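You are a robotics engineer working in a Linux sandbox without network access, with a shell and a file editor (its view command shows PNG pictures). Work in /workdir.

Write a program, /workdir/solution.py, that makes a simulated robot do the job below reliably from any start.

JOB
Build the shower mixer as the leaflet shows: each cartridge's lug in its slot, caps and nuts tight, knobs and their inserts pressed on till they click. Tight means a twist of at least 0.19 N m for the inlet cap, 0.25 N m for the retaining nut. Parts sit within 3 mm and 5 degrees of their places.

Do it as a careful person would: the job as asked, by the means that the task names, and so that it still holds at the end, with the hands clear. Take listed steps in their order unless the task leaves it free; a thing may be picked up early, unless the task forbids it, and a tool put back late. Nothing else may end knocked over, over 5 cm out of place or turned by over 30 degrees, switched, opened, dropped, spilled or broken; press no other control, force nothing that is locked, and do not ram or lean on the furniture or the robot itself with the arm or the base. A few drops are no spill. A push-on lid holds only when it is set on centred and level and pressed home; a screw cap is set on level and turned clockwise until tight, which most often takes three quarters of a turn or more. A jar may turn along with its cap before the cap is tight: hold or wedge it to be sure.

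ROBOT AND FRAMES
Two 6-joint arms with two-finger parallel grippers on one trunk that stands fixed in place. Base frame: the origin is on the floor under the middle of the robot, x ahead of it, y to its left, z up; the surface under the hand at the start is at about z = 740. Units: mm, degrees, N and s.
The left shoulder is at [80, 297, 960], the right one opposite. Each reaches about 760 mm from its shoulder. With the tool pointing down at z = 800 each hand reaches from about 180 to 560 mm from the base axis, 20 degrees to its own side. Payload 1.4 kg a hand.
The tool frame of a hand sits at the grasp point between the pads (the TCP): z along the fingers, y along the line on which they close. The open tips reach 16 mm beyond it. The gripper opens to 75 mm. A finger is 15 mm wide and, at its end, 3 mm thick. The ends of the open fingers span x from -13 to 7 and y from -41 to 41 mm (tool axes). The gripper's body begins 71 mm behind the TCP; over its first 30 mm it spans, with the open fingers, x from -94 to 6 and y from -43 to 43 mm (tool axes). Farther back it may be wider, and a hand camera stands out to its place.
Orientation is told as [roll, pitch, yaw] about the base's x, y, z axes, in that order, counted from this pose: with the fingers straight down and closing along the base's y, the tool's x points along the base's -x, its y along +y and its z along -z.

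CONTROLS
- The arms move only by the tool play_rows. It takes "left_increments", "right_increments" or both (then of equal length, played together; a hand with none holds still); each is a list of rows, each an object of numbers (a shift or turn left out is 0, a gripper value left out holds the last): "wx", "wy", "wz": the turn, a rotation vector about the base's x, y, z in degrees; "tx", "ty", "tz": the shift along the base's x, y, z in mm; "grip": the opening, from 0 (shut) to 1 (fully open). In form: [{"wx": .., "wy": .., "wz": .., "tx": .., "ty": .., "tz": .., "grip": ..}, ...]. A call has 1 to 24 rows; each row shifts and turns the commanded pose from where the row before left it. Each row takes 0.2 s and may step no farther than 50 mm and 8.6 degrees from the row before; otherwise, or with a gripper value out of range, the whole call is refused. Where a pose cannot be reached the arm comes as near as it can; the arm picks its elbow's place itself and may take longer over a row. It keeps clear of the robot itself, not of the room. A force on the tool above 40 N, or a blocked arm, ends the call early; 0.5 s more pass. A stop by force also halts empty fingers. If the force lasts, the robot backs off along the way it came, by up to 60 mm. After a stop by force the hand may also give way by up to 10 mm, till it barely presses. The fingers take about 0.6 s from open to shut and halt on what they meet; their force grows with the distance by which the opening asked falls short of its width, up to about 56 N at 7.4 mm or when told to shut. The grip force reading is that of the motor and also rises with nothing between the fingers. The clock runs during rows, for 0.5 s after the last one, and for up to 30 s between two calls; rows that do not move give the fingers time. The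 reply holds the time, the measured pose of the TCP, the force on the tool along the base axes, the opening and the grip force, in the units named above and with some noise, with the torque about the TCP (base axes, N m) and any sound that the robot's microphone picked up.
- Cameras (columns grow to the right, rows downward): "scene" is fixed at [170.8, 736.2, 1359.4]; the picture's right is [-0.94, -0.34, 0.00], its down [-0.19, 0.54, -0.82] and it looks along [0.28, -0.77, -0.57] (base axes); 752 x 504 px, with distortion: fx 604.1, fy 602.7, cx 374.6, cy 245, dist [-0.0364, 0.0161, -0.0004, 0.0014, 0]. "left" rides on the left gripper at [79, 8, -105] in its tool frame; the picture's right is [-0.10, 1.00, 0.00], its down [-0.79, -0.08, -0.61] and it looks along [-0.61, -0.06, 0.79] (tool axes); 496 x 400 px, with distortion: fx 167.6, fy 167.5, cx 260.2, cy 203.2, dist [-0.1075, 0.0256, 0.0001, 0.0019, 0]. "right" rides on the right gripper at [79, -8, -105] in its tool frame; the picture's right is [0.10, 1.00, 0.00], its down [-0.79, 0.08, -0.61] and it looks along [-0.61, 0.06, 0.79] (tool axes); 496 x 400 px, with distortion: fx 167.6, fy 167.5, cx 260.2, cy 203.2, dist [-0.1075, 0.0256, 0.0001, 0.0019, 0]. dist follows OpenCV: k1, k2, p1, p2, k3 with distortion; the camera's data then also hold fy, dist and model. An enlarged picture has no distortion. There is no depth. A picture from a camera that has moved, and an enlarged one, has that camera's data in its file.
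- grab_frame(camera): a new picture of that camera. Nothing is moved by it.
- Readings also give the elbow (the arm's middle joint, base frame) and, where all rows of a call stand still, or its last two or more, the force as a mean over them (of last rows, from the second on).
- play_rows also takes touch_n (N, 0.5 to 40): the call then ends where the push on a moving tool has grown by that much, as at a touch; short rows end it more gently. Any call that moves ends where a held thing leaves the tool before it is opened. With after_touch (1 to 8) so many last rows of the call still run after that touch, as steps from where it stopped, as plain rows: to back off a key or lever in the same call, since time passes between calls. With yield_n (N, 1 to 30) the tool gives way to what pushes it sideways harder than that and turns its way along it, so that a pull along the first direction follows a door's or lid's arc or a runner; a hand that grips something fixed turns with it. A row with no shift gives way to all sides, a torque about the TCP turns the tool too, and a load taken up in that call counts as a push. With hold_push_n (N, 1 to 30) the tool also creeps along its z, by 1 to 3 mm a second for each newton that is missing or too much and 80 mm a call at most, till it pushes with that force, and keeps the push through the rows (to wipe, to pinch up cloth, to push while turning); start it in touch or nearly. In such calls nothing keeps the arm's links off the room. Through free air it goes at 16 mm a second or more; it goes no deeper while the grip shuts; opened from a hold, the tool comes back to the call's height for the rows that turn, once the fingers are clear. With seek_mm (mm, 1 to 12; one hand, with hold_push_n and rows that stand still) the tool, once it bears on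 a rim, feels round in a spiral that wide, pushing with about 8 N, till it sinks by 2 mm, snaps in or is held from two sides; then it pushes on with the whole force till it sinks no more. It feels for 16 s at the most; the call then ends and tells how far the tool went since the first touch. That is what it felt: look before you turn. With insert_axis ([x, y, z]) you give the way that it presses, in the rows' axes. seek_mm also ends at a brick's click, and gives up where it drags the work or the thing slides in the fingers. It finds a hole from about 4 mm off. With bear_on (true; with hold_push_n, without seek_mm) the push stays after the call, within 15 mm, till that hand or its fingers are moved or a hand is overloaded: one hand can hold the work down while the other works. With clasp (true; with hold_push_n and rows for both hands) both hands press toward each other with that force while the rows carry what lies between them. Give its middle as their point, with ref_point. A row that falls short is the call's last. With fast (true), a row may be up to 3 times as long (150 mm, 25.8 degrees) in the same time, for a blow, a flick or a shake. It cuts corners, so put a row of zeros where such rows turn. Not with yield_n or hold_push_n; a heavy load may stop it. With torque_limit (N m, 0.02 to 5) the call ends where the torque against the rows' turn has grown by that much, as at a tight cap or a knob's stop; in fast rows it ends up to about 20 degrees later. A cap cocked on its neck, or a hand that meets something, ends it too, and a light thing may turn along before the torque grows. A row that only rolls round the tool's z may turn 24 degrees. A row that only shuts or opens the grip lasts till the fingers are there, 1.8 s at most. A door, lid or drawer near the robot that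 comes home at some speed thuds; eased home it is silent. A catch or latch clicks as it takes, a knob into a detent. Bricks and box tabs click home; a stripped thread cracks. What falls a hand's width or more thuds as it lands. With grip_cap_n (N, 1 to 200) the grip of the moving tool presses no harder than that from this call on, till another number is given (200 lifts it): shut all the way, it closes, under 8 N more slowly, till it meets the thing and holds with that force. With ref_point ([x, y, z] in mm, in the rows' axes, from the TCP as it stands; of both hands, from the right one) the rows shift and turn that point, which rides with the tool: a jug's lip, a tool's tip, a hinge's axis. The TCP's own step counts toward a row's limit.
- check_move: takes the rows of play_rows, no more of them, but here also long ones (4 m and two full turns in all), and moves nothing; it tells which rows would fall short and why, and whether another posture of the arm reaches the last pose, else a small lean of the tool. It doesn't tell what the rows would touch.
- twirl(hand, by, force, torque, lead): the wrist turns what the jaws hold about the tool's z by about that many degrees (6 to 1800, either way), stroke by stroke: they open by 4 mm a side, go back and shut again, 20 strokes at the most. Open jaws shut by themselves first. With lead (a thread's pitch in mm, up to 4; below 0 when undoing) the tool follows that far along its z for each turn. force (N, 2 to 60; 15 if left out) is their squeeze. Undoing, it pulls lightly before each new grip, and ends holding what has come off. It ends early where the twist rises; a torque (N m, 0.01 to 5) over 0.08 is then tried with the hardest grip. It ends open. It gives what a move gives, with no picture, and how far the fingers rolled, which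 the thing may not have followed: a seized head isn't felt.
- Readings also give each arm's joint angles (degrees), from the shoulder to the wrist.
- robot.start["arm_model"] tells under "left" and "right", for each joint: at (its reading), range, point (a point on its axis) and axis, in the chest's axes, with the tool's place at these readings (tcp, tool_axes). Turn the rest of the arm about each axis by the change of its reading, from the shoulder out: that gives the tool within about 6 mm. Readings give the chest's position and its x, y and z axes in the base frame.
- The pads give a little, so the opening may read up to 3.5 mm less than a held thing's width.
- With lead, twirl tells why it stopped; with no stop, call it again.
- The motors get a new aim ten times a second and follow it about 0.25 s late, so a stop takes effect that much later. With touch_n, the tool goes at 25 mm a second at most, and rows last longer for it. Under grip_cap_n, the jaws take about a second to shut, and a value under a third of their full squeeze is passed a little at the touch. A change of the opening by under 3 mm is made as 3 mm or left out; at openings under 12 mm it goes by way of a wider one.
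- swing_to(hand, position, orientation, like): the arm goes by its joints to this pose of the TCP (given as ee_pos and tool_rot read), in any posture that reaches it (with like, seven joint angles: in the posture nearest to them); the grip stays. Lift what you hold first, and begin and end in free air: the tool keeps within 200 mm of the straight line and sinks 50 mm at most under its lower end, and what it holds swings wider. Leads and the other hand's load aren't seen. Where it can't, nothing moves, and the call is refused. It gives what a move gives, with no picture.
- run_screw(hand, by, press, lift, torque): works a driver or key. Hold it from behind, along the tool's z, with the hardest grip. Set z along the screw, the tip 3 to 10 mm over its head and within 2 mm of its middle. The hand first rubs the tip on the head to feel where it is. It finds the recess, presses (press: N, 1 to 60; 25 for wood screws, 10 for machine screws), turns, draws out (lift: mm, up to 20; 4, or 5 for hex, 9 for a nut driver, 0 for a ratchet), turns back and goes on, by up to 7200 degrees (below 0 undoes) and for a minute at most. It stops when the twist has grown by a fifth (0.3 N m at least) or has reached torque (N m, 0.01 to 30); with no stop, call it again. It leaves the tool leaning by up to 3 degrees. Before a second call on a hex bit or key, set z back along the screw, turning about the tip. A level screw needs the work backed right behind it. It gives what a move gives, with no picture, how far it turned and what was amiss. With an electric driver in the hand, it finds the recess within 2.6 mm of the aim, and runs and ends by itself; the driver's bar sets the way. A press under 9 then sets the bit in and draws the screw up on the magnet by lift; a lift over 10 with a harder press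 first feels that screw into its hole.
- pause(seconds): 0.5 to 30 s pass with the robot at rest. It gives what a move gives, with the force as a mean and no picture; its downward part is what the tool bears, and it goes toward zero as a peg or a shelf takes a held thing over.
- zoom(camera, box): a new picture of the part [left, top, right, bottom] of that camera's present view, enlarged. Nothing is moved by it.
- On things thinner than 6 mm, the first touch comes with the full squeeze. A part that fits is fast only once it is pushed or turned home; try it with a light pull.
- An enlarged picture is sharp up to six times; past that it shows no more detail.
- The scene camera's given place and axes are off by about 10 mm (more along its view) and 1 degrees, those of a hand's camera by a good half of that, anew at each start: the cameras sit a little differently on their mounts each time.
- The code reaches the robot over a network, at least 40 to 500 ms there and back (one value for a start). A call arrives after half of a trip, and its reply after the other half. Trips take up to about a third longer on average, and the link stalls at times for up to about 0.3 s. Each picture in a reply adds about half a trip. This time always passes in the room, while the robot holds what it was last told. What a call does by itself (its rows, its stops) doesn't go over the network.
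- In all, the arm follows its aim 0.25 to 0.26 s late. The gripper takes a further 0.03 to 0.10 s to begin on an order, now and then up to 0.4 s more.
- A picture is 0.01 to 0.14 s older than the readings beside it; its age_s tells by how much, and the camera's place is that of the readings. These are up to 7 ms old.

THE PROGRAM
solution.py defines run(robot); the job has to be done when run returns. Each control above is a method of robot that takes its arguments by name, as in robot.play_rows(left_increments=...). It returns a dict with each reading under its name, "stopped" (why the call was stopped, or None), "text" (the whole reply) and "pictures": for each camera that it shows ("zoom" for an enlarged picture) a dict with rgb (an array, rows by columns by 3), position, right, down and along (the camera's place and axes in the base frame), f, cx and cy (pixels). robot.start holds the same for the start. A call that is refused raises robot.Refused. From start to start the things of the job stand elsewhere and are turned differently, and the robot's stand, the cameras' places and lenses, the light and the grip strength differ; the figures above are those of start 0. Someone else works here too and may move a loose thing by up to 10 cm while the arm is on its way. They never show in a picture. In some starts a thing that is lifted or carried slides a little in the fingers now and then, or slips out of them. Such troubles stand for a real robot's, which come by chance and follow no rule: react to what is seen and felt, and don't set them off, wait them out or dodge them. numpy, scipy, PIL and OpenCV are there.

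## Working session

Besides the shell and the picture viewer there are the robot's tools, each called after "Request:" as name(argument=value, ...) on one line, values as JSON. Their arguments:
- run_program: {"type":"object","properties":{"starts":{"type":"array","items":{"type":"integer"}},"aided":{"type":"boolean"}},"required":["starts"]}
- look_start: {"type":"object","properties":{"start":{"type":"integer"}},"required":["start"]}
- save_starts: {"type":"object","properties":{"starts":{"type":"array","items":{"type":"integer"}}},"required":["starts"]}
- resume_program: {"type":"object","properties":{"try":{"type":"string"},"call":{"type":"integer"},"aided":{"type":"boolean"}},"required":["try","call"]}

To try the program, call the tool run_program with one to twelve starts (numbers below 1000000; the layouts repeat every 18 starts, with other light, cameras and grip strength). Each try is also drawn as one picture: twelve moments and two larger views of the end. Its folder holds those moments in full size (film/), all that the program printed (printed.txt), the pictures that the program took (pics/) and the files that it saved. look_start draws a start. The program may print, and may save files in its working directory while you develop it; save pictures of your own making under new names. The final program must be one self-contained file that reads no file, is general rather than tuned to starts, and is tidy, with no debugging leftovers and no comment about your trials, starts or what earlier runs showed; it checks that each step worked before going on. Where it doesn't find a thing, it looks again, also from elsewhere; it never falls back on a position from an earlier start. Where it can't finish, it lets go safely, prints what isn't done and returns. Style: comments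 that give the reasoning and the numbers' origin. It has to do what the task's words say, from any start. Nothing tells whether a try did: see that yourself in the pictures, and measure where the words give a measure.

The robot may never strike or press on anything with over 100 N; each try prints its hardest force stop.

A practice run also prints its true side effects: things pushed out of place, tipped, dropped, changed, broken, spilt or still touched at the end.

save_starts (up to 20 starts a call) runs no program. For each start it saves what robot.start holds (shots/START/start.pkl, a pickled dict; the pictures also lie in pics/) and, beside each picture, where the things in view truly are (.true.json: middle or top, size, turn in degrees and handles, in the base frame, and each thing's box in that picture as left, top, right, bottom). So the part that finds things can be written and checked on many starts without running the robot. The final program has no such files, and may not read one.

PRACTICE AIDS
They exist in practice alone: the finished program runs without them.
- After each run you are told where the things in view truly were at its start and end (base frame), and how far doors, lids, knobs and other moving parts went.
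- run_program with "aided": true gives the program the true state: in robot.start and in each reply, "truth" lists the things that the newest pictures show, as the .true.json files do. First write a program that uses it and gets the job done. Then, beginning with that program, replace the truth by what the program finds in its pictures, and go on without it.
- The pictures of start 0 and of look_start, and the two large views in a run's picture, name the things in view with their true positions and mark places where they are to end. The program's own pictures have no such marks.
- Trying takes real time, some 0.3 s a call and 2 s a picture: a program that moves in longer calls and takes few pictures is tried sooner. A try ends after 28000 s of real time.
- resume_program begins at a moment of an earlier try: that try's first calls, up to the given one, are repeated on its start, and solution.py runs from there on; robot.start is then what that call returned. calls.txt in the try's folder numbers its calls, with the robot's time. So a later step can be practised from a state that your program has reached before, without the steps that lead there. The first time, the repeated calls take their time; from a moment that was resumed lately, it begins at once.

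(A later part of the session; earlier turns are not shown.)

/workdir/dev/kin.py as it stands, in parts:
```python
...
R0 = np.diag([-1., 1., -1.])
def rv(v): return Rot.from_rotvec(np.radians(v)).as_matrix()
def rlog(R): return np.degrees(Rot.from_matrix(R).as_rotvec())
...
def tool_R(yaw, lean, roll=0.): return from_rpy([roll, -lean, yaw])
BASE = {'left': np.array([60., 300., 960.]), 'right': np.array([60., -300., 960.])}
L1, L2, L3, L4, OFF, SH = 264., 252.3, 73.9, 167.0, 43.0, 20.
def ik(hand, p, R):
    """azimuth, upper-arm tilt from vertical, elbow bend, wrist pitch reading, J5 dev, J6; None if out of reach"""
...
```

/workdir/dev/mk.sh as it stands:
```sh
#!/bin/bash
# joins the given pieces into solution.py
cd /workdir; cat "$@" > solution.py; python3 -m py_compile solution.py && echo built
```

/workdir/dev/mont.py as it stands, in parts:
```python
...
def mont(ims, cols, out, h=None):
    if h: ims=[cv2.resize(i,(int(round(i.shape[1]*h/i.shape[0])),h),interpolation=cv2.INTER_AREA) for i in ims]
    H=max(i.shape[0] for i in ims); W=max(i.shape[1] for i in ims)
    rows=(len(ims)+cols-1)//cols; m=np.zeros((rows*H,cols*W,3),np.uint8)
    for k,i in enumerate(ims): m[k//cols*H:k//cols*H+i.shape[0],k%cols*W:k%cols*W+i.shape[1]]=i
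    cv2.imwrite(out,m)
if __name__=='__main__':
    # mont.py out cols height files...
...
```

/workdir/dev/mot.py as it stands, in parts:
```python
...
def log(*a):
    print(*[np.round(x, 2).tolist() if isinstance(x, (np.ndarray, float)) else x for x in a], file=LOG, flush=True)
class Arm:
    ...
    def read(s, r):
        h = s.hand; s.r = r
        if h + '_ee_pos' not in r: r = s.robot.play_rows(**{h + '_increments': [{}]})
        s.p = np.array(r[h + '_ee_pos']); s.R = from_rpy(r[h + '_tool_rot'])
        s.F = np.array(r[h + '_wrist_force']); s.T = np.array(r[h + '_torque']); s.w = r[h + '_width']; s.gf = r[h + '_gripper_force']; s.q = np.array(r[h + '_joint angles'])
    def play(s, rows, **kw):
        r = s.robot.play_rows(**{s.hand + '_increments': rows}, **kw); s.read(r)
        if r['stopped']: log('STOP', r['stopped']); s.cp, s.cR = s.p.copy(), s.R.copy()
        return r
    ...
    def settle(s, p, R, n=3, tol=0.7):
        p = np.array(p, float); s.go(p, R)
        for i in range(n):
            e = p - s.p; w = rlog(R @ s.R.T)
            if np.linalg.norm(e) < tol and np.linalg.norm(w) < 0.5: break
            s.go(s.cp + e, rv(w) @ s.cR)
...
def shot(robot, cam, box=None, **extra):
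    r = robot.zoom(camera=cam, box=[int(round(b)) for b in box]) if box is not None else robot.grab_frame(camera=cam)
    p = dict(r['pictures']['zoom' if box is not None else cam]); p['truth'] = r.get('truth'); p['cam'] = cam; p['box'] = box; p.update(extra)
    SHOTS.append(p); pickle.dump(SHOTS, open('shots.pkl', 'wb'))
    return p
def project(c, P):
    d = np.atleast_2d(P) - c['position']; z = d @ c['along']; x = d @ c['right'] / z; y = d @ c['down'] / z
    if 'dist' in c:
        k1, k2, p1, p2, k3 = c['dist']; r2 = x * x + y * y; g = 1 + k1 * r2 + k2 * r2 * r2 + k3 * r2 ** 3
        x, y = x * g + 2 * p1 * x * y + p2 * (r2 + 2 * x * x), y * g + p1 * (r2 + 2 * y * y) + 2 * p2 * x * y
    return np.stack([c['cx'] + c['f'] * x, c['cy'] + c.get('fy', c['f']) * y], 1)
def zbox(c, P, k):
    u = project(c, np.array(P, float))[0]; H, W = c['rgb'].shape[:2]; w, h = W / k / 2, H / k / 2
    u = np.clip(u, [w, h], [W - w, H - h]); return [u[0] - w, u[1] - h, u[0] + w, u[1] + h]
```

View /workdir/tmp/a.png

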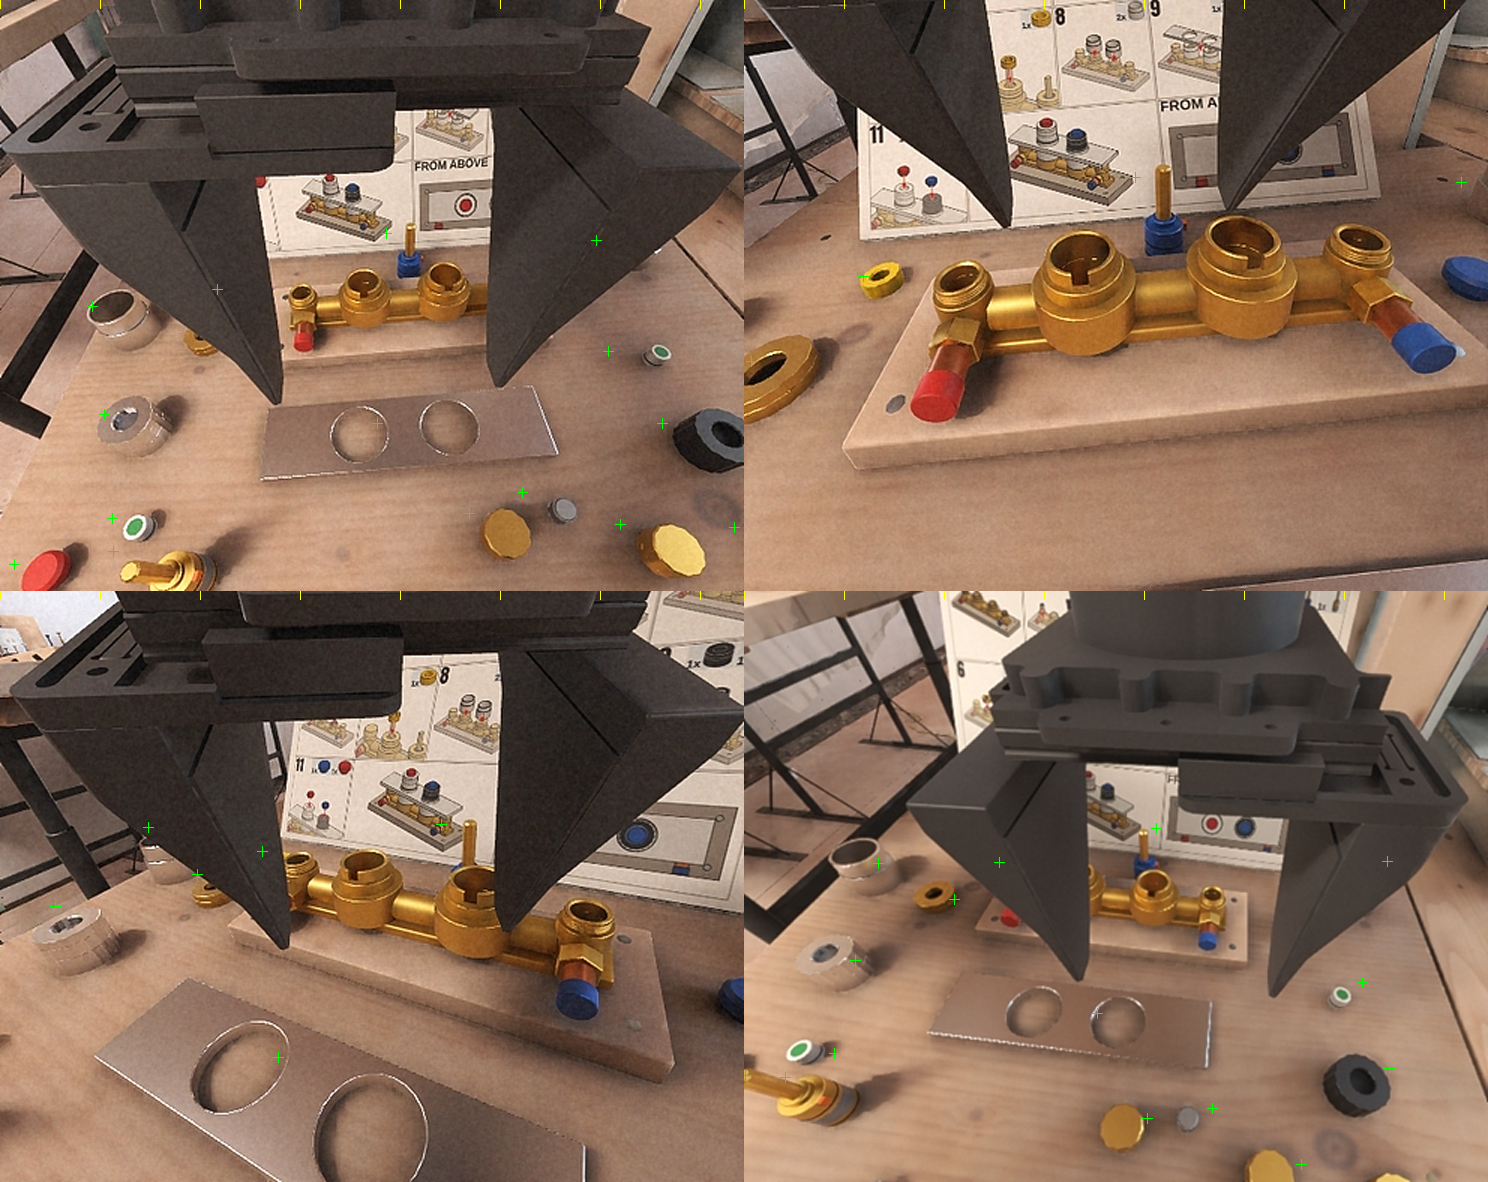

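```bash
cd /workdir; cat > dev/base.py <<'EOF'
import pickle, sys, cv2, numpy as np, json, time
sys.path.insert(0,'/workdir/dev'); from mont import mont
exec(open('/workdir/dev/kin.py').read()); _src=open('/workdir/dev/mot.py').read(); exec(_src[_src.index('def project'):])
np.set_printoptions(precision=2, suppress=True, linewidth=200)
def moved(c,x):
    R=rv(x[3:6]); d=dict(c); d['position']=c['position']+x[:3]
    for k in ('right','down','along'): d[k]=R@c[k]
    return d
EOF
cat > tmp/t5.py <<'EOF'
exec(open('dev/base.py').read())
from scipy.optimize import least_squares
S=pickle.load(open('runs/008_start0/shots.pkl','rb'))
K=dict(sl=(585,321,782),tk=(469,274,772),v1=(393,251,755),ins=(370,306,756),c1=(370,-6,760),f1=(382,-52,754),c2=(353,-111,760),fk=(420,-181,766),v2=(501,-183,755),dc=(639,24,808),tc=(360,203,820),ring=(632,219,751),nut=(566,241,753))
obs={3:((0,0),dict(sl=(112,308),tk=(126,416),v1=(136,527),ins=(44,569),c1=(506,534),f1=(563,510),c2=(673,550),fk=(718,434),v2=(660,353),dc=(411,226),tc=(130,571),hot=(302,292),th=(362,279),dv=(447,273),red=(302,342),pBL=(268,410),pBR=(532,386),pFR=(558,451),pFL=(261,478),hL=(358,434),hR=(449,427))),
9:((744,0),dict(ring=(882,274),dc=(1163,167),hot=(961,274),th=(1081,246),dv=(1243,232),cold=(1361,238),red=(933,405),blue=(1433,354),FL=(843,449),FLb=(849,470),sFL=(895,403))),
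21:((0,591),dict(tk=(66,928),dc=(470,823),hot=(297,860),th=(363,862),dv=(478,880),cold=(588,911),blue=(577,999),FL=(230,927),FR=(675,1062),FRb=(668,1083),BR=(651,925),sBR=(624,939),sFR=(634,1024),pBL=(187,980),pFL=(95,1057),pBR=(585,1148))),
39:((744,591),dict(sl=(853,851),nut=(933,893),tk=(826,955),v1=(799,1050),c1=(1122,1127),f1=(1188,1117),fk=(1361,1081),v2=(1342,994),dc=(1143,831),dv=(1155,880),cold=(1212,892),blue=(1208,942),FL=(976,925),FR=(1247,957),BR=(1247,893),pBL=(956,977),pBR=(1212,1001),pFR=(1211,1064),pFL=(928,1031),hL=(1034,1012),hR=(1117,1021)))}
names='X Y yaw yi zi ys zs xr zr bx0 bx1 by bz sx0 sx1 sy ph'.split()
p0=np.array([560,50,0,95,795,35,805,-45,775,-50,40,125,755,-35,25,110,35.])
def pts(p):
    d=dict(zip(names,p)); g=lambda x,y,z: np.array([d['X'],d['Y'],0])+rv([0,0,d['yaw']])@[x,y,z]
    P={k:np.array(v,float) for k,v in K.items()}
    P.update(hot=g(0,d['yi'],d['zi']),cold=g(0,-d['yi'],d['zi']),th=g(0,d['ys'],d['zs']),dv=g(0,-d['ys'],d['zs']),red=g(d['xr'],d['yi'],d['zr']),blue=g(d['xr'],-d['yi'],d['zr']),
      FL=g(d['bx0'],d['by'],d['bz']),FR=g(d['bx0'],-d['by'],d['bz']),FLb=g(d['bx0'],d['by'],740),FRb=g(d['bx0'],-d['by'],740),BR=g(d['bx1'],-d['by'],d['bz']),sFL=g(d['sx0'],d['sy'],d['bz']),sFR=g(d['sx0'],-d['sy'],d['bz']),sBR=g(d['sx1'],-d['sy'],d['bz']))
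    for k,(x,y) in dict(pBL=(30,116),pBR=(30,-116),pFL=(-30,116),pFR=(-30,-116),hL=(0,d['ph']),hR=(0,-d['ph'])).items(): P[k]=np.array([450+x,52+y,749.])
    return P
def res(x):
    P=pts(x[24:]); r=[]
    for j,(i,(o,ob)) in enumerate(obs.items()):
        c=moved(S[i],x[6*j:6*j+6]); H,W=c['rgb'].shape[:2]
        for k,u in ob.items():
            r+=list(project(c,P[k])[0]-[W-1-(u[0]-o[0]-.25)/1.5,H-1-(u[1]-o[1]-.25)/1.5])
    return np.array(r)
s=least_squares(res,np.r_[np.zeros(24),p0],loss='soft_l1')
print(s.x[:24].reshape(4,6)); print({k:round(float(v),1) for k,v in zip(names,s.x[24:])}); print(np.std(s.fun),np.abs(s.fun).max())
EOF
python3 tmp/t5.py
```

```text
[[22.49  1.59 -6.88  3.    2.14  1.91]
 [22.61  6.12 -6.46  1.57  2.19  1.93]
 [20.01 12.59 -8.32  3.29  1.5   1.64]
 [ 7.95 -2.68  5.21 -3.14  0.44  0.48]]
{'X': 571.7, 'Y': 39.3, 'yaw': 0.3, 'yi': 94.0, 'zi': 795.5, 'ys': 37.4, 'zs': 804.5, 'xr': -45.2, 'zr': 775.7, 'bx0': -45.7, 'bx1': 51.4, 'by': 135.9, 'bz': 755.4, 'sx0': -30.4, 'sx1': 33.9, 'sy': 121.5, 'ph': 37.3}
1.18175399619211 4.367427942901031
```

```bash
cd /workdir; cat > dev/edge.py <<'EOF'
EZ = np.array([0., 0., 1.])
def unit(v): return v / np.linalg.norm(v, axis=-1, keepdims=True)
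def across(a):
    u = unit(np.cross(a, [0, 1., 0] if abs(a[1]) < .9 else [1., 0, 0])); return u, np.cross(a, u)
class Shape:
    """cyls: (foot, axis, r, h); rings: (centre, axis, r); lines: (p, q); hulls: (n, 4) planes"""
    def __init__(s): s.cyls, s.rings, s.lines, s.hulls = [], [], [], []
    def lathe(s, at, steps, marks=(), axis=EZ):
        at = np.array(at, float); axis = np.array(axis, float)
        for r, z0, z1 in steps:
            s.cyls.append((at + z0 * axis, axis, r, z1 - z0)); s.rings += [(at + z0 * axis, axis, r), (at + z1 * axis, axis, r)]
        for r, z in marks: s.rings.append((at + z * axis, axis, r))
        return s
    def box(s, lo, hi):
        c = np.array([[x, y, z] for x in (lo[0], hi[0]) for y in (lo[1], hi[1]) for z in (lo[2], hi[2])], float)
        s.lines += [(c[i], c[i | b]) for i in range(8) for b in (1, 2, 4) if not i & b]
        s.hulls.append(np.array([[*(sg * np.eye(3)[k]), -sg * (hi if sg > 0 else lo)[k]] for k in range(3) for sg in (1, -1)])); return s
    def hides(s, P, eye, grow=-0.25):
        D = eye - P; hid = np.zeros(len(P), bool)
        for c, a, r, h in s.cyls:
            o = P - c; oz, dz = o @ a, D @ a; dz = np.where(abs(dz) < 1e-9, 1e-9, dz)
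            o2, d2 = o - oz[:, None] * a, D - dz[:, None] * a
            A, B, C = (d2 * d2).sum(1) + 1e-9, (o2 * d2).sum(1), (o2 * o2).sum(1) - (r + grow) ** 2
            disc = B * B - A * C; root = np.sqrt(np.maximum(disc, 0))
            t0, t1 = (-grow - oz) / dz, (h + grow - oz) / dz
            lo = np.maximum(np.maximum((-B - root) / A, np.minimum(t0, t1)), 0); hi = np.minimum(np.minimum((-B + root) / A, np.maximum(t0, t1)), 1)
            hid |= (disc > 0) & (lo < hi)
        for pl in s.hulls:
            o, d = P @ pl[:, :3].T + pl[:, 3] - grow, D @ pl[:, :3].T; d = np.where(abs(d) < 1e-9, 1e-9, d); t = -o / d
            hid |= np.maximum(np.where(d < 0, t, 0).max(1), 0) < np.minimum(np.where(d > 0, t, 1).min(1), 1)
        return hid
    def edges(s, eye, gap, counts=None):
        P, T, I = [], [], []
        lines = list(s.lines)
        for c, a, r, h in s.cyls:
            o = eye - c; o = o - (o @ a) * a; d = max(np.linalg.norm(o), r + 1e-3); o = o / d; k = r / d
            for sg in (1, -1):
                p = c + r * (k * o + sg * np.sqrt(1 - k * k) * np.cross(a, o)); lines.append((p, p + h * a))
        for c, a, r in s.rings:
            n = counts[len(P)] if counts is not None else max(12, int(2 * np.pi * r / gap)); u, v = across(a); w = (np.arange(n)[:, None] + .5) * 2 * np.pi / n
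            P.append(c + r * (np.cos(w) * u + np.sin(w) * v)); T.append(np.cos(w) * v - np.sin(w) * u)
        for p, q in lines:
            L = np.linalg.norm(q - p); n = counts[len(P)] if counts is not None else max(1, int(L / gap))
            P.append(p + (np.arange(n)[:, None] + .5) / n * (q - p)); T.append(np.tile((q - p) / L, (n, 1)))
        s.counts = [len(p) for p in P]; s.ids = np.repeat(np.arange(len(P)), s.counts)
        return np.vstack(P), np.vstack(T)
def gradients(pic, blur=0.8):
    key = ('grad', blur)
    if key not in pic:
        im = cv2.GaussianBlur(np.sqrt(pic['rgb'].astype(np.float32) + 8), (0, 0), blur)
        pic[key] = np.dstack([cv2.Sobel(im, -1, 1, 0, scale=1 / 8), cv2.Sobel(im, -1, 0, 1, scale=1 / 8)])
    return pic[key]
def profiles(pic, uv, nrm, offs, blur=0.8):
    g = gradients(pic, blur); tan = np.stack([-nrm[:, 1], nrm[:, 0]], 1); acc = 0
    for k in (-1.5, 0, 1.5):
        m = (uv[:, None] + offs[None, :, None] * nrm[:, None] + k * tan[:, None]).astype(np.float32)
        acc = acc + np.dstack([cv2.remap(np.ascontiguousarray(g[..., j:j + 3]), m[..., 0], m[..., 1], cv2.INTER_LINEAR) for j in (0, 3)]) / 3
    gn = acc[..., :3] * nrm[:, None, :1] + acc[..., 3:] * nrm[:, None, 1:]; gt = acc[..., :3] * tan[:, None, :1] + acc[..., 3:] * tan[:, None, 1:]
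    return np.maximum(np.linalg.norm(gn, axis=2) - np.linalg.norm(gt, axis=2), 0)
EOF
cat > tmp/t6.py <<'EOF'
exec(open('dev/base.py').read()); exec(open('dev/edge.py').read())
from scipy.optimize import least_squares
S=pickle.load(open('runs/008_start0/shots.pkl','rb'))
D0=dict(yi=94,zi=55.5,ri=11.5,rb=8.7,zi2=48,ri2=13.5,ys=37.4,zs=64.5,rs=16.7,rsb=13.7,zs2=57,rs2=19.5,zs3=48,rs3=25,zs4=22,xr=-45.2,xr2=-35,zr=35.7,rr=9,bx0=-45.7,bx1=51,by=136,bz=15.4,rt=11,zt=35.7)
def body(d):
    s=Shape()
    for g in (1,-1):
        s.lathe((0,g*d['yi'],0),[(d['ri2'],21,d['zi2']),(d['ri'],d['zi2'],d['zi'])],[(d['rb'],d['zi'])])
        s.lathe((0,g*d['ys'],0),[(d['rs3'],d['zs4'],d['zs3']),(d['rs2'],d['zs3'],d['zs2']),(d['rs'],d['zs2'],d['zs'])],[(d['rsb'],d['zs'])])
        s.lathe((0,g*d['yi'],d['zr']),[(d['rr'],d['xr'],d['xr2'])],axis=(1,0,0))
    s.box((d['bx0'],-d['by'],0),(d['bx1'],d['by'],d['bz']))
    return s
def occl(d):
    s=body(d); s.lathe((0,0,d['zt']),[(d['rt'],-94,94)],axis=(0,1,0)); s.box((-15,-110,15),(15,110,22))
    for g in (1,-1): s.lathe((0,g*94,d['zr']),[(12,-24,0),(8,-35,-24)],axis=(1,0,0))
    return s
def draw(pic,R,t,sh,oc,k=1.5):
    im=cv2.resize(cv2.convertScaleAbs(np.ascontiguousarray(pic['rgb'][:,:,::-1]),alpha=1.3),None,fx=k,fy=k,interpolation=cv2.INTER_CUBIC)
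    eye=R.T@(pic['position']-t); P,T=sh.edges(eye,1.0); P=P[~oc.hides(P,eye)]
    for u in project(pic,P@R.T+t): cv2.circle(im,(int(((u[0]+.5)*k-.5)*16),int(((u[1]+.5)*k-.5)*16)),10,(255,255,0),-1,cv2.LINE_AA,4)
    return cv2.rotate(im,cv2.ROTATE_180)
if __name__=='__main__':
    R=rv([0,0,.3]); t=np.array([571.7,39.3,740])
    mont([draw(moved(S[i],np.array([22.61,6.12,-6.46,1.57,2.19,1.93])),R,t,body(D0),occl(D0)) for i in (10,12)],2,'tmp/a.png')
EOF
python3 tmp/t6.py
```

```text
(no output)
```

View /workdir/tmp/a.png

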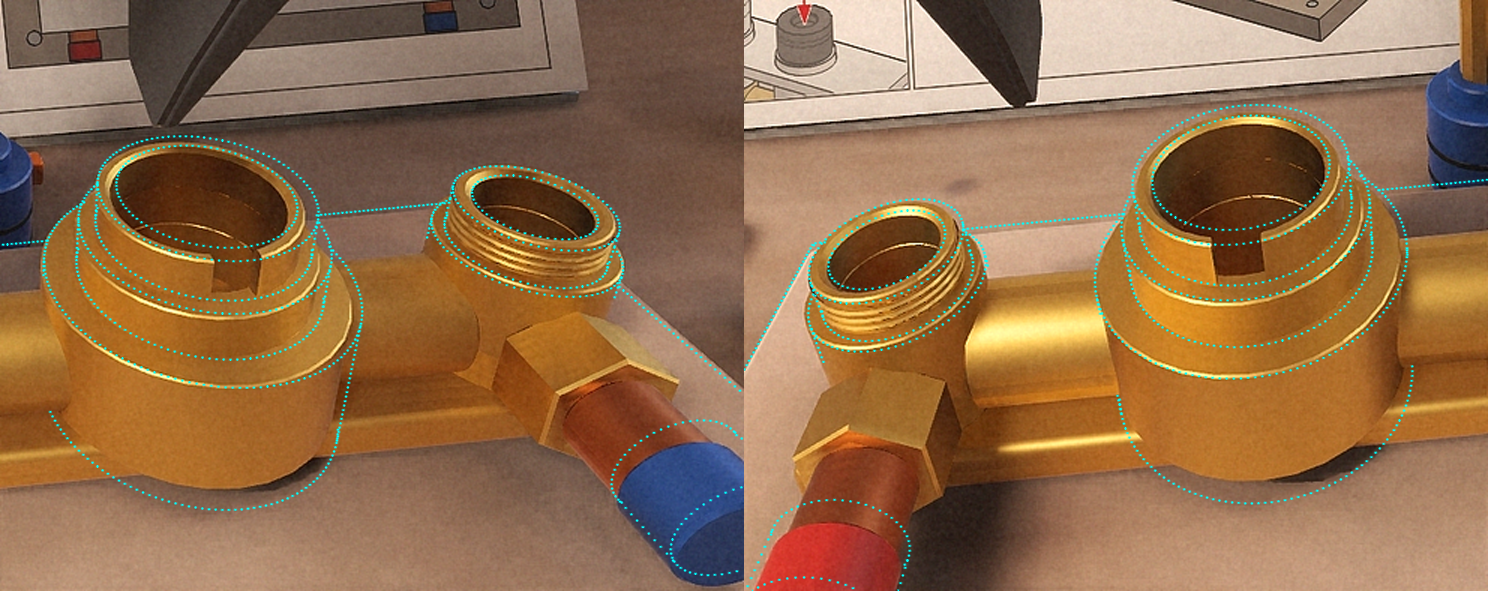

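```bash
cd /workdir; cat >> dev/edge.py <<'EOF'
from scipy.spatial import ConvexHull
def hull(pts):
    return np.unique(np.round(ConvexHull(pts).equations, 6), axis=0)
def fingers(w, pad=0.):
    s = Shape()
    for g in (1, -1):
        a = w / 2 - pad
        s.hulls.append(hull([(x, g * y, z) for x, y, z in [(8 + pad, a, 16 + pad), (-13 - pad, a, 16 + pad), (8 + pad, a + 3.5 + 2 * pad, 16 + pad), (-13 - pad, a + 3.5 + 2 * pad, 16 + pad),
                      (8 + pad, a, -66), (-80, a, -66), (8 + pad, a + 32 + 2 * pad, -60), (-40, a + 32 + 2 * pad, -60)]]))
    s.box((-94, -75, -140), (12, 75, -62))
    return s
def observe(pic, P, T):
    uv = project(pic, P); tan = unit(project(pic, P + 0.1 * T) - uv + 1e-9)
    return uv, np.stack([-tan[:, 1], tan[:, 0]], 1)
def inside(pic, P, m=3):
    d = P - pic['position']; ok = d @ pic['along'] > 0.3 * np.linalg.norm(d, axis=1); uv = project(pic, P); H, W = pic['rgb'].shape[:2]
    return ok & (uv[:, 0] > m) & (uv[:, 0] < W - 1 - m) & (uv[:, 1] > m) & (uv[:, 1] < H - 1 - m)
def nearest_edges(pic, uv, nrm, sig, soft=0.12):
    """offset of the likeliest edge along each normal, and its weight"""
    step = max(0.5, sig / 3); offs = np.arange(-9, 10) * step
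    g = profiles(pic, uv, nrm, offs, 0.8 if sig < 2.5 else 1.5)
    peak = np.zeros_like(g, bool); peak[:, 1:-1] = (g[:, 1:-1] >= g[:, :-2]) & (g[:, 1:-1] > g[:, 2:])
    w = np.where(peak, g * g / (g * g + soft * soft) * np.sqrt(np.minimum(g, 6 * soft) / (6 * soft)), 0) * np.exp(-offs ** 2 / (2 * sig * sig))
    at = np.tile(offs, (len(g), 1)); den = g[:, :-2] - 2 * g[:, 1:-1] + g[:, 2:]
    at[:, 1:-1] += step * np.clip(0.5 * (g[:, :-2] - g[:, 2:]) / np.minimum(den, -1e-6), -.5, .5)
    tot = w.sum(1)
    return (w * at).sum(1) / (tot + 1e-9), tot / (tot + 0.25)
def best_shift(pic, uv, nrm, reach, k=2, soft=0.12):
    g = gradients(pic, 1.5)[::k, ::k]; H, W = g.shape[:2]; n = int(reach / k) + 1; acc = np.zeros((2 * n + 1, 2 * n + 1), np.float32)
    ang = np.round(np.arctan2(nrm[:, 1], nrm[:, 0]) / (np.pi / 8)).astype(int) % 8
    for b in np.unique(ang):
        c, s = np.cos(b * np.pi / 8), np.sin(b * np.pi / 8)
        m = np.maximum(np.linalg.norm(g[..., :3] * c + g[..., 3:] * s, axis=2) - 1.5 * np.linalg.norm(g[..., 3:] * c - g[..., :3] * s, axis=2), 0)
        m = np.pad(cv2.GaussianBlur((m / (m + soft)).astype(np.float32), (0, 0), 1.0), n)
        for x, y in np.round(uv[ang == b] / k).astype(int):
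            if 0 <= x < W and 0 <= y < H: acc += m[y:y + 2 * n + 1, x:x + 2 * n + 1]
    y, x = np.unravel_index(np.argmax(acc), acc.shape)
    return np.array([x - n, y - n]) * float(k), acc[y, x] / max(len(uv), 1)
EOF
cat > dev/bundle.py <<'EOF'
exec(open('/workdir/dev/base.py').read()); exec(open('/workdir/dev/edge.py').read())
PARTS={'check valve':([(8,0,15)],[(5.3,15)]),'inlet filter':([(8,0,14)],[]),'inlet cap':([(14.8,0,20)],[]),'retaining nut':([(18.8,0,13)],[(8.5,13)]),'temperature stop ring':([(11.3,0,11)],[(5.3,11)]),
 'trim sleeve':([(23.5,0,27),(21.5,27,42)],[(19,42)]),'temperature knob':([(20.8,0,32)],[(9,32)]),'flow knob':([(20.8,0,26)],[(9,26)]),'knob insert':([(9,0,7),(13,7,13),(10.5,13,16)],[]),
 'thermostatic cartridge':([(13,0,38),(7.5,38,42),(4.8,42,80)],[]),'diverter cartridge':([(13,0,30),(7.5,30,34),(4.8,34,68)],[])}
def body(d):
    s=Shape(); X=np.array([0,0,0.])
    for g in (1,-1):
        s.lathe((0,g*d['yi'],0),[(d['ri2'],21,d['zi2']),(d['ri'],d['zi2'],d['zi'])],[(d['rb'],d['zi'])])
        s.lathe((0,g*d['ys'],0),[(d['rs3'],d['zs4'],d['zs3']),(d['rs2'],d['zs3'],d['zs2']),(d['rs'],d['zs2'],d['zs'])],[(d['rsb'],d['zs'])])
        s.lathe((0,g*d['yi'],d['zr']),[(d['rr'],d['xr'],d['xr2'])],axis=(1,0,0))
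    s.lathe((0,0,d['zt']),[(d['rt'],-94,94)],axis=(0,1,0))
    s.box((d['bx0'],-d['by'],0),(d['bx1'],d['by'],d['bz']))
    return s
def occl(d):
    s=body(d); s.box((-15,-110,15),(15,110,22))
    for g in (1,-1): s.lathe((0,g*94,d['zr']),[(12,-24,0),(8,-37,-24)],axis=(1,0,0))
    return s
def draw(pic,Ps,k=1.5,gain=1.3):
    im=cv2.resize(cv2.convertScaleAbs(np.ascontiguousarray(pic['rgb'][:,:,::-1]),alpha=gain),None,fx=k,fy=k,interpolation=cv2.INTER_CUBIC)
    for u in project(pic,Ps): cv2.circle(im,(int(((u[0]+.5)*k-.5)*16),int(((u[1]+.5)*k-.5)*16)),9,(255,255,0),-1,cv2.LINE_AA,4)
    return cv2.rotate(im,cv2.ROTATE_180) if im.shape[1]<752*k-5 else im
def finger_hidden(pic0,P,pad=5):
    return fingers(75,pad).hides((P-pic0['p'])@pic0['R'],(pic0['position']-pic0['p'])@pic0['R'])
def to_nominal(pic0,x,P):
    return (P-pic0['position']-x[:3])@rv(x[3:])+pic0['position']
EOF
cat > tmp/t7.py <<'EOF'
exec(open('dev/bundle.py').read())
S=pickle.load(open('runs/008_start0/shots.pkl','rb'))
T={}
for s in S:
    for t in s['truth']: T[(t['name'],tuple(t['centre']))]=t
loose=Shape()
for t in T.values():
    if t['name'] in PARTS: loose.lathe((*t['centre'][:2],740),*PARTS[t['name']])
views=[]
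for s in S:
    if s['box'] is None: views.append([s])
    else: views[-1].append(s)
D=dict(X=571.7,Y=39.3,yaw=.3,yi=94,zi=55,ri=11.3,rb=8.7,zi2=48,ri2=13.5,ys=37.2,zs=64,rs=16,rsb=13.5,zs2=57,rs2=18.7,zs3=48,rs3=24.5,zs4=25,xr=-46,xr2=-37,zr=35.7,rr=9,bx0=-45.7,bx1=50,by=136,bz=15.4,rt=11,zt=35.7)
keys=list(D)
def world(d,P): return P@rv([0,0,d['yaw']]).T+[d['X'],d['Y'],740]
def local(d,P): return (P-[d['X'],d['Y'],740])@rv([0,0,d['yaw']])
def samples(d,pic,x):
    c=moved(pic,x); gap=4*np.linalg.norm(c['position']-[570,40,790])/c['f']; b=body(d); eye=local(d,c['position']); P,Tn=b.edges(eye,gap)
    P2,T2=loose.edges(c['position'],gap); Pw=np.vstack([world(d,P),P2]); Tw=np.vstack([Tn@rv([0,0,d['yaw']]).T,T2])
    ok=inside(c,Pw); ok[ok]=~(occl(d).hides(local(d,Pw[ok]),eye)|loose.hides(Pw[ok],c['position'])|finger_hidden(pic,to_nominal(pic,x,Pw[ok])))
    return c,Pw,Tw,ok,b.counts,len(P),eye
X=np.array([[22,5,-7,2.5,2.1,1.9] if v[0]['cam']=='left' else [8,-2.7,5.2,-3.1,.44,.48] for v in views],float)
for v in views:
    for p in v: gradients(p); gradients(p,1.5)
for j,v in enumerate(views):
    c,Pw,Tw,ok,*_=samples(D,v[0],X[j]); uv,n=observe(c,Pw[ok],Tw[ok]); sh,sc=best_shift(c,uv,n,14,1)
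    X[j,3:]=rlog(rv(np.degrees((-sh[0]*c['down']+sh[1]*c['right'])/c['f']))@rv(X[j,3:]))
for it,sig in enumerate([3,3,3,3,2,2,2,2,2,1.5,1.5,1.5,1.5,1.5,1.5,1.2,1.2,1.2,1.2,1.2]):
    nd=len(keys); N=nd+6*len(views); A=np.zeros((N,N)); bb=np.zeros(N); sc=[]
    for j,v in enumerate(views):
        for pic in v:
            if it<3 and pic['box'] is not None: continue
            c,Pw,Tw,ok,cnt,nb,eye=samples(D,pic,X[j])
            if ok.sum()<10: continue
            uv,n=observe(c,Pw[ok],Tw[ok]); off,w=nearest_edges(c,uv,n,sig*(2 if pic['f']>500 else 1)); J=np.zeros((ok.sum(),nd+6))
            if pic['box'] is None: w=w*0.3
            else: sc.append(w.mean())
            for k in range(6):
                x=X[j].copy(); x[k]+=.01; J[:,nd+k]=((project(moved(pic,x),Pw[ok])-uv)*n).sum(1)/.01
            if it>=7:
                for k,key in enumerate(keys):
                    d=dict(D); d[key]+=.01; Q=Pw.copy(); Q[:nb]=world(d,body(d).edges(eye,1,cnt)[0]); J[:,k]=((project(c,Q[ok])-uv)*n).sum(1)/.01
            ix=np.r_[np.arange(nd),nd+6*j+np.arange(6)]; A[np.ix_(ix,ix)]+=J.T@(J*w[:,None]); bb[ix]+=J.T@(w*off)
    dx=1.4*np.linalg.solve(A+np.eye(N)*2,bb)
    for k,key in enumerate(keys): D[key]+=dx[k]
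    X+=dx[nd:].reshape(-1,6)
print({k:round(float(v),2) for k,v in D.items()}); print(np.round(sc,2))
pickle.dump((D,X,[{k:v[0][k] for k in ('cam','p','R','q','position','right','down','along')} for v in views]),open('tmp/b0.pkl','wb'))
ims=[]
for j,k in ((4,2),(4,4),(1,1),(18,1)):
    c,Pw,Tw,ok,*_=samples(D,views[j][k],X[j]); ims.append(draw(c,Pw[ok]))
mont(ims,2,'tmp/a.png')
for j,v in enumerate(views): print(v[0]['cam'][0],X[j],v[0]['q'])
EOF
time python3 tmp/t7.py
```

```text
{'X': 570.28, 'Y': 38.57, 'yaw': 0.23, 'yi': 94.74, 'zi': 55.89, 'ri': 10.93, 'rb': 8.68, 'zi2': 50.0, 'ri2': 13.47, 'ys': 37.28, 'zs': 64.21, 'rs': 15.74, 'rsb': 13.8, 'zs2': 56.55, 'rs2': 18.96, 'zs3': 48.5, 'rs3': 24.49, 'zs4': 26.56, 'xr': -46.2, 'xr2': -36.45, 'zr': 34.35, 'rr': 8.35, 'bx0': -46.24, 'bx1': 49.68, 'by': 136.77, 'bz': 15.61, 'rt': 10.05, 'zt': 34.48}
[0.7  0.7  0.7  0.68 0.72 0.74 0.72 0.76 0.8  0.62 0.7  0.71 0.67 0.61 0.61 0.69 0.71 0.53 0.69 0.7  0.65 0.67 0.66 0.65 0.68 0.73 0.71 0.73 0.74 0.64 0.65 0.67 0.65 0.69 0.68 0.73 0.65 0.66 0.65]
l [18.42 -3.9  -7.5   2.38  2.19  1.95] [20.2 42.1  0.  65.  72.9 89.8  0.2]
l [ 19.14   1.9  -10.65   3.02   1.32   1.77] [31.9 43.3  0.  56.  80.5 89.8 31.9]
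l [15.33 -6.26 -5.77  2.34  2.12  2.02] [24.5 46.9  0.  61.4 57.1 89.7 -0.8]
l [16.88 -7.78 -2.3   2.2   2.95  2.28] [23.3 49.2  0.  65.3 40.5 89.2 -1.7]
l [20.4   3.01 -4.54  2.01  2.29  2.26] [ 29.8  49.1   0.   63.7  40.7 104.4  26.6]
l [10.14 -7.63 -4.24  0.91  3.62  1.73] [ 21.6  56.3   0.   50.1  66.8  82.6 -48.3]
l [19.32 -3.21 -1.97  1.79  3.4   2.41] [27.4 43.8  0.  80.5 16.  94.7  5.7]
l [19.67 10.33 -3.49  1.92  1.75  2.  ] [ 31.3  56.7   0.   53.1  46.7 116.5  46. ]
l [17.12 13.97 -7.41  2.53  1.28  1.43] [ 37.1  59.2   0.   44.7  68.4 108.   65.8]
l [17.31 -9.52 -5.07  2.04  3.12  1.59] [ 18.5  35.9   0.   87.3  57.1  89.9 -26.7]
l [21.66  1.01 -8.62 -0.45  3.93  1.21] [ 12.5  19.7   0.  109.7  50.9  90.  -17.6]
l [ 21.58   3.78 -10.84   3.31   1.17   1.84] [38.5 32.6  0.  90.  57.4 90.1 38.7]
l [  5.81 -14.22 -11.22   1.17   3.21   1.75] [ 10.8  43.4   0.   71.9  64.6  90.  -79.4]
l [13.02 -7.02 -5.47  0.4   3.04  0.29] [  4.2  52.    0.   55.6  60.2  73.6 -54.3]
l [20.17  2.04 -6.39  2.62  1.69  2.1 ] [ 33.6  37.8   0.   53.3  71.8 100.9  32.2]
l [19.19 -3.09 -4.5   2.64  2.39  2.13] [30.1 47.6  0.  55.2 58.  96.5 19. ]
r [ 7.84 -2.04  8.26 -2.53  0.73  0.5 ] [23.8 45.4  0.  59.1 75.2 90.1  3.5]
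r [ 5.33 -3.93  3.42 -3.06 -0.14  0.6 ] [35.1 49.8  0.  44.7 85.4 89.9 35.1]
r [ 4.97 -4.23  5.44 -2.61  0.7   0.62] [27.6 51.1  0.  53.7 60.6 90.9  2.6]
r [ 3.06 -4.26  7.24 -2.8   1.02  0.18] [26.3 52.3  0.  59.6 43.1 90.5  1.2]
r [ 1.96 -8.36  4.05 -3.11  0.7   0.19] [ 32.7  53.9   0.   54.8  45.1 105.6  29.1]
r [ 7.14  1.38  7.97 -2.29  1.31  0.56] [ 24.8  60.6   0.   41.6  70.5  82.9 -44.9]
r [ 2.73 -8.63  4.93 -2.87  1.57 -0.27] [30.7 47.3  0.  74.4 18.9 97.3  8.1]
r [  1.45 -10.25   3.66  -3.01   1.4    0.39] [ 34.   63.    0.   40.4  54.  117.4  48.4]
r [10.1   1.5   8.71 -2.37  1.11  0.79] [ 22.3  38.1   0.   83.7  58.3  90.  -22.5]
r [ 6.84  0.16  7.93 -2.09  0.77  0.79] [ 17.2  21.1   0.  107.7  51.2  90.1 -12.8]
r [ 5.85 -3.93  2.61 -3.26 -0.43  0.71] [41.8 37.   0.  82.9 60.1 89.9 41.9]
r [10.28 11.51  8.84 -3.    2.09  0.68] [ 14.5  45.2   0.   69.   65.9  90.1 -75.6]
r [ 5.86  2.06  8.29 -1.69  1.64  0.49] [  7.6  52.5   0.   55.2  59.7  74.3 -50.7]
r [ 1.08 -6.45  2.37 -3.06 -0.02  0.28] [ 36.8  45.4   0.   40.7  77.9 101.8  35. ]
r [ 2.2  -6.07  3.37 -2.88  0.27  0.56] [33.1 53.5  0.  44.8 63.4 98.  22.1]
real	1m50.430s
user	2m29.807s
sys	0m1.608s
```

View /workdir/tmp/a.png

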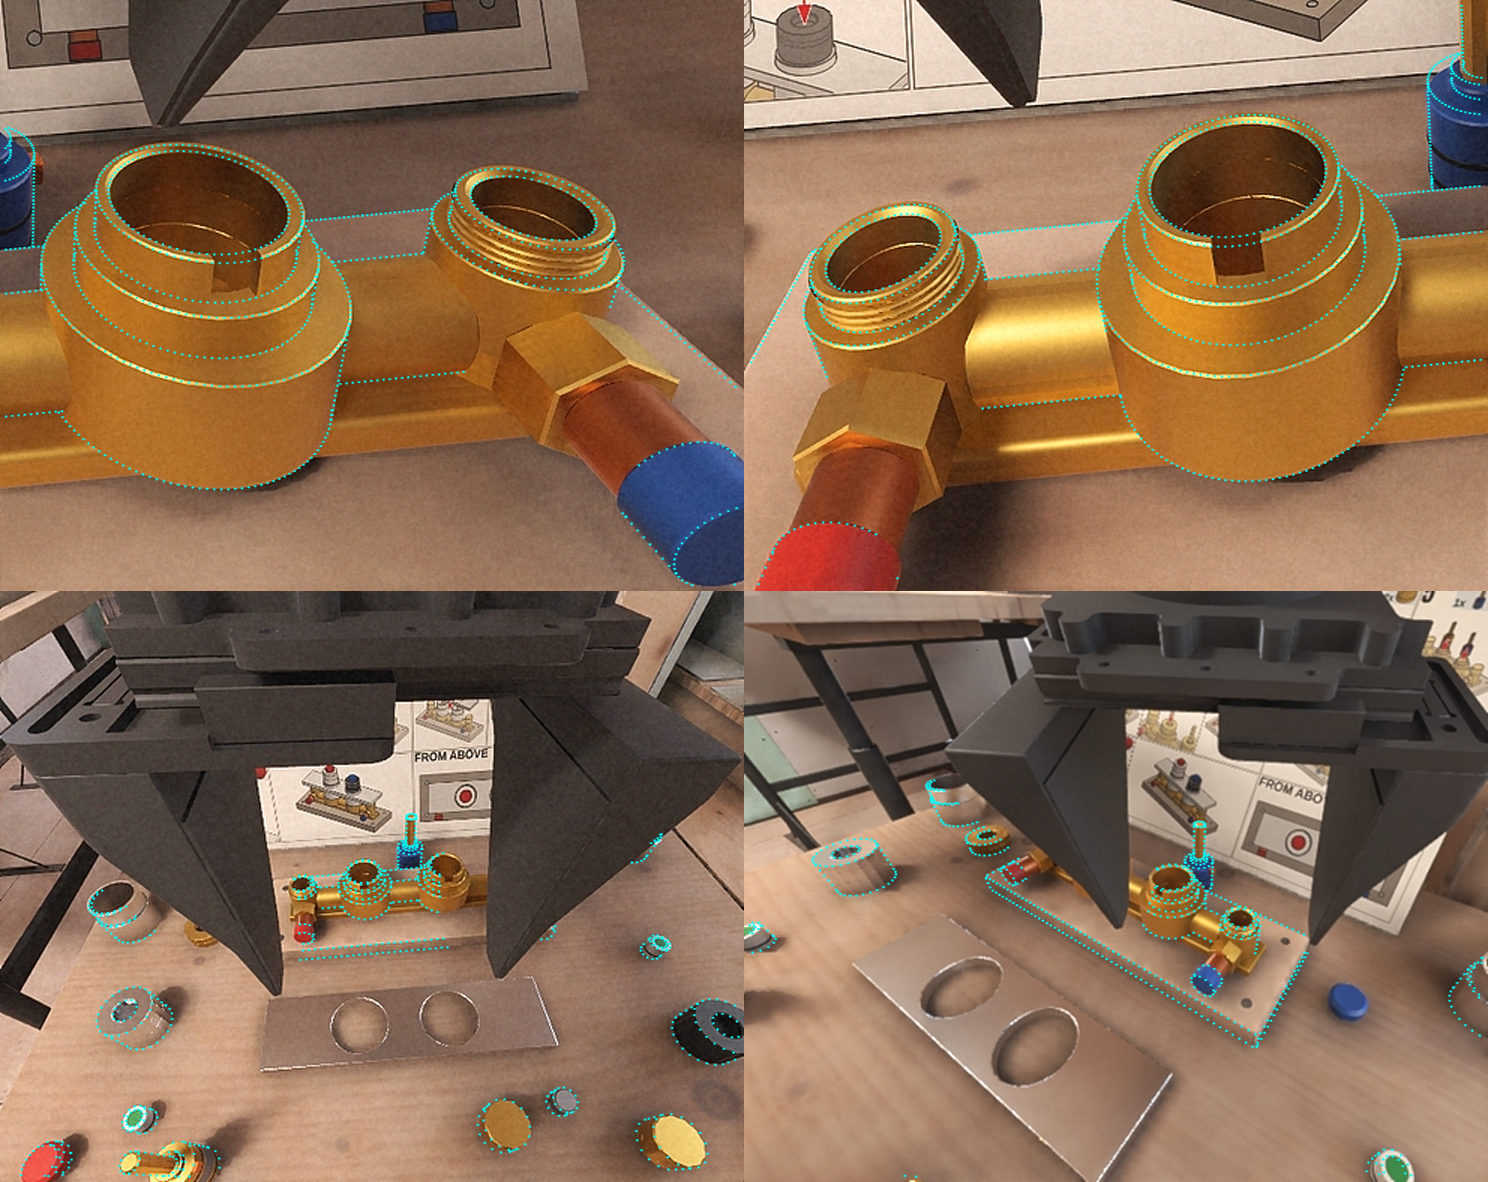

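```bash
cd /workdir; cat >> dev/kin.py <<'EOF'
def joints(hand, q):
    """points on and directions of the six axes, and the tool pose, for angles as ik gives them"""
    az, a, el, j4, j5, j6 = q
    Rz = rv([0, 0, az]); n = Rz[:, 1]; b = BASE[hand]
    p2 = b + SH * Rz[:, 0]; p3 = p2 + L1 * rv(n * a)[:, 2]; a2 = a + el - 13.76; p4 = p3 + L2 * rv(n * a2)[:, 2]
    R = rv(n * (a2 + j4 + 13.76 - 180)) @ Rz @ R0; W = p4 + L3 * R[:, 2]; a5 = -R[:, 0]
    R = rv(a5 * j5) @ R; a6 = -R[:, 2]; R = rv(a6 * j6) @ R
    return np.array([b, p2, p3, p4, W, W]), np.array([[0, 0, 1.], n, n, n, a5, a6]), W + L4 * R[:, 2] + OFF * R[:, 0], R
EOF
cat > tmp/t8.py <<'EOF'
exec(open('dev/base.py').read())
from scipy.optimize import least_squares
D,X,V=pickle.load(open('tmp/b0.pkl','rb'))
v=V[4]; q=ik('left',v['p'],v['R']); print(joints('left',q)[2]-v['p'], rlog(joints('left',q)[3]@v['R'].T))
def model(v,th):
    q=ik(v['cam'],v['p'],v['R']); P,A,p,R=joints(v['cam'],q)
    ms=[((P[1]+P[2])/2,1.0,1),((P[2]+P[3])/2,1.0,2),(P[3],.4,3),(P[4],.4,4),(P[4]+70*R[:,2],.7,5)]
    tau=np.array([sum(np.cross(c-P[j],[0,0,-9.81e-3*m])@A[j] for c,m,k in ms if k>=j) for j in range(6)])
    dq=th[:6]+th[6:12]*tau
    _,_,p2,R2=joints(v['cam'],q+dq); dR=R2@R.T
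    c=p2+dR@(v['position']-p)+R2@th[12:15]; dR=rv(R2@th[15:18])@dR
    c=BASE[v['cam']]+rv(th[21:24])@(c-BASE[v['cam']])+th[18:21]; dR=rv(th[21:24])@dR
    return np.r_[c-v['position'],rlog(dR)]
for hand in ('left','right'):
  for name,sig in (('off+mount',[2]*6+[1e-4]*6+[5]*3+[1]*3+[1e-4]*6),('+sag',[2]*6+[1]*6+[5]*3+[1]*3+[1e-4]*6),('+base',[2]*6+[1]*6+[5]*3+[1]*3+[5]*3+[1]*3)):
    ix=[i for i,v in enumerate(V) if v['cam']==hand]; sig=np.array(sig)
    f=lambda th: np.r_[np.concatenate([(model(V[i],th*sig)-X[i])/[.7,.7,.7,.2,.2,.2] for i in ix]),th]
    s=least_squares(f,np.zeros(24),loss='cauchy'); r=np.array([model(V[i],s.x*sig)-X[i] for i in ix])
    print(hand,name,(s.x*sig),'\n   med',np.median(abs(r),0))
    if name=='+base': print(r)
EOF
python3 tmp/t8.py
```

```text
[-0. -0. -0.] [-0. -0.  0.]
left off+mount [  0.16   2.93  -3.87   3.99   1.31   1.09   0.    -0.     0.     0.     0.    -0.   -16.52   2.45   8.26  -0.27  -0.09  -0.47   0.    -0.     0.     0.    -0.    -0.  ] 
   med [0.57 0.74 1.16 0.21 0.4  0.08]
left +sag [  0.36   6.24  -3.33   4.84   1.43   1.09   0.    -0.25  -0.37   1.12   0.15   0.   -14.62   1.07   9.53   0.12  -0.09  -0.35   0.    -0.     0.    -0.    -0.     0.  ] 
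   med [0.44 1.49 0.53 0.11 0.14 0.09]
left +base [ -0.49   2.78  -2.59   3.36   0.92   1.84  -0.    -0.11   0.27   1.52  -0.04  -0.   -13.78   2.75  13.47  -0.58  -0.12  -0.53  11.97   1.86  -1.64  -0.38  -1.08  -0.12] 
   med [0.53 1.11 0.47 0.08 0.16 0.11]
[[ 0.73 -0.18 -0.43 -0.   -0.38 -0.22]
 [-0.08 -0.12  0.83  0.02  0.15 -0.02]
 [ 3.07  0.92  0.59 -0.13  0.18  0.03]
 [ 1.46  2.03 -1.23 -0.36 -0.09 -0.11]
 [-0.01  0.34  0.97  0.06  0.07 -0.11]
 [-0.45 -6.23 -1.97  1.01 -1.65  0.19]
 [-0.28 -0.24 -0.17 -0.14 -0.09 -0.22]
 [-0.04 -0.04  0.74  0.05  0.05  0.03]
 [ 1.55 -1.3  -0.16  0.08 -0.1   0.5 ]
 [ 0.23  0.18 -3.09  0.07 -1.43  0.14]
 [-0.76 -7.33  0.28  2.38 -1.76  0.51]
 [-0.61 -1.55 -0.21  0.06  0.01 -0.09]
 [ 1.61 -0.15  0.14  0.01 -1.39 -0.01]
 [-0.74 -9.33 -0.08  0.25  0.09  1.69]
 [-0.08  1.6   0.19  0.    0.25 -0.02]
 [ 0.36  3.03 -0.51 -0.25 -0.18 -0.02]]
right off+mount [ 0.55  1.36 -1.91  3.03 -2.24  0.39  0.   -0.    0.    0.    0.    0.   -7.04 -6.17 -3.35 -0.26 -0.71  0.12  0.    0.   -0.   -0.   -0.    0.  ] 
   med [0.77 1.62 0.95 0.12 0.08 0.17]
right +sag [ 0.24  2.55 -5.11  3.47 -2.3   0.6  -0.   -0.1   0.48  0.67  0.22  0.   -6.17 -3.08 -1.29 -0.45 -0.65  0.05  0.    0.    0.   -0.   -0.    0.  ] 
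   med [1.01 0.72 0.59 0.13 0.09 0.17]
right +base [ 0.07  0.87 -1.54  3.1  -1.66  0.66 -0.   -0.02  0.02  0.98  0.19 -0.   -4.06 -6.55 -1.47 -0.48 -0.67  0.07  2.64  5.67 -1.47 -0.52 -0.38  0.02] 
   med [0.53 0.7  0.56 0.1  0.13 0.09]
[[-1.26 -0.18 -1.    0.23 -0.08  0.2 ]
 [-1.63 -0.97 -0.2   0.32  0.05  0.12]
 [ 0.08  0.82  1.65  0.    0.05 -0.22]
 [ 0.96 -0.05 -0.55  0.1  -0.04 -0.02]
 [-0.91  1.02  0.17 -0.09 -0.13 -0.03]
 [ 0.08  1.69  0.56 -0.02 -0.01 -0.01]
 [ 0.01  2.6  -0.17 -0.15 -0.55  0.11]
 [-3.63  1.39 -0.84 -0.49 -0.97 -0.11]
 [-0.04 -0.25  0.07  0.24 -0.07 -0.09]
 [ 2.87 -0.7   1.03  0.04  0.31 -0.09]
 [ 0.2  -0.64 -0.32  0.41  0.04  0.01]
 [-1.85 -3.05 -0.56  0.97 -0.13  0.01]
 [-0.07 -0.07  1.05 -0.09  0.23 -0.03]
 [ 0.15  0.07  1.38 -0.08  0.17  0.12]
 [ 0.53  0.23  1.75 -0.09  0.15 -0.22]]
```

```bash
cd /workdir; cat > dev/e4.py <<'EOF'
def run(robot):
    L = Arm(robot, 'left'); Rr = Arm(robot, 'right')
    L.settle((430, 150, 880), tool_R(0, 0), 1); Rr.settle((400, -130, 880), tool_R(60, 0), 1)
    for g in (1, .55, .2, 0):
        for A in (L, Rr):
            A.play([{'grip': g}, {}, {}])
            c = shot(robot, A.hand, p=A.p, R=A.R, w=A.w)
            log(A.hand, A.w, A.gf)
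            shot(robot, A.hand, zbox(c, A.p - 12 * A.R[:, 2], 3.3), p=A.p, R=A.R, w=A.w)
        if g in (1, 0):
            c = shot(robot, 'scene')
            for A in (L, Rr): shot(robot, 'scene', zbox(c, A.p - 45 * A.R[:, 2], 2.6), p=A.p, R=A.R, w=A.w)
EOF
dev/mk.sh dev/kin.py dev/mot.py dev/e4.py
```

```text
built
```

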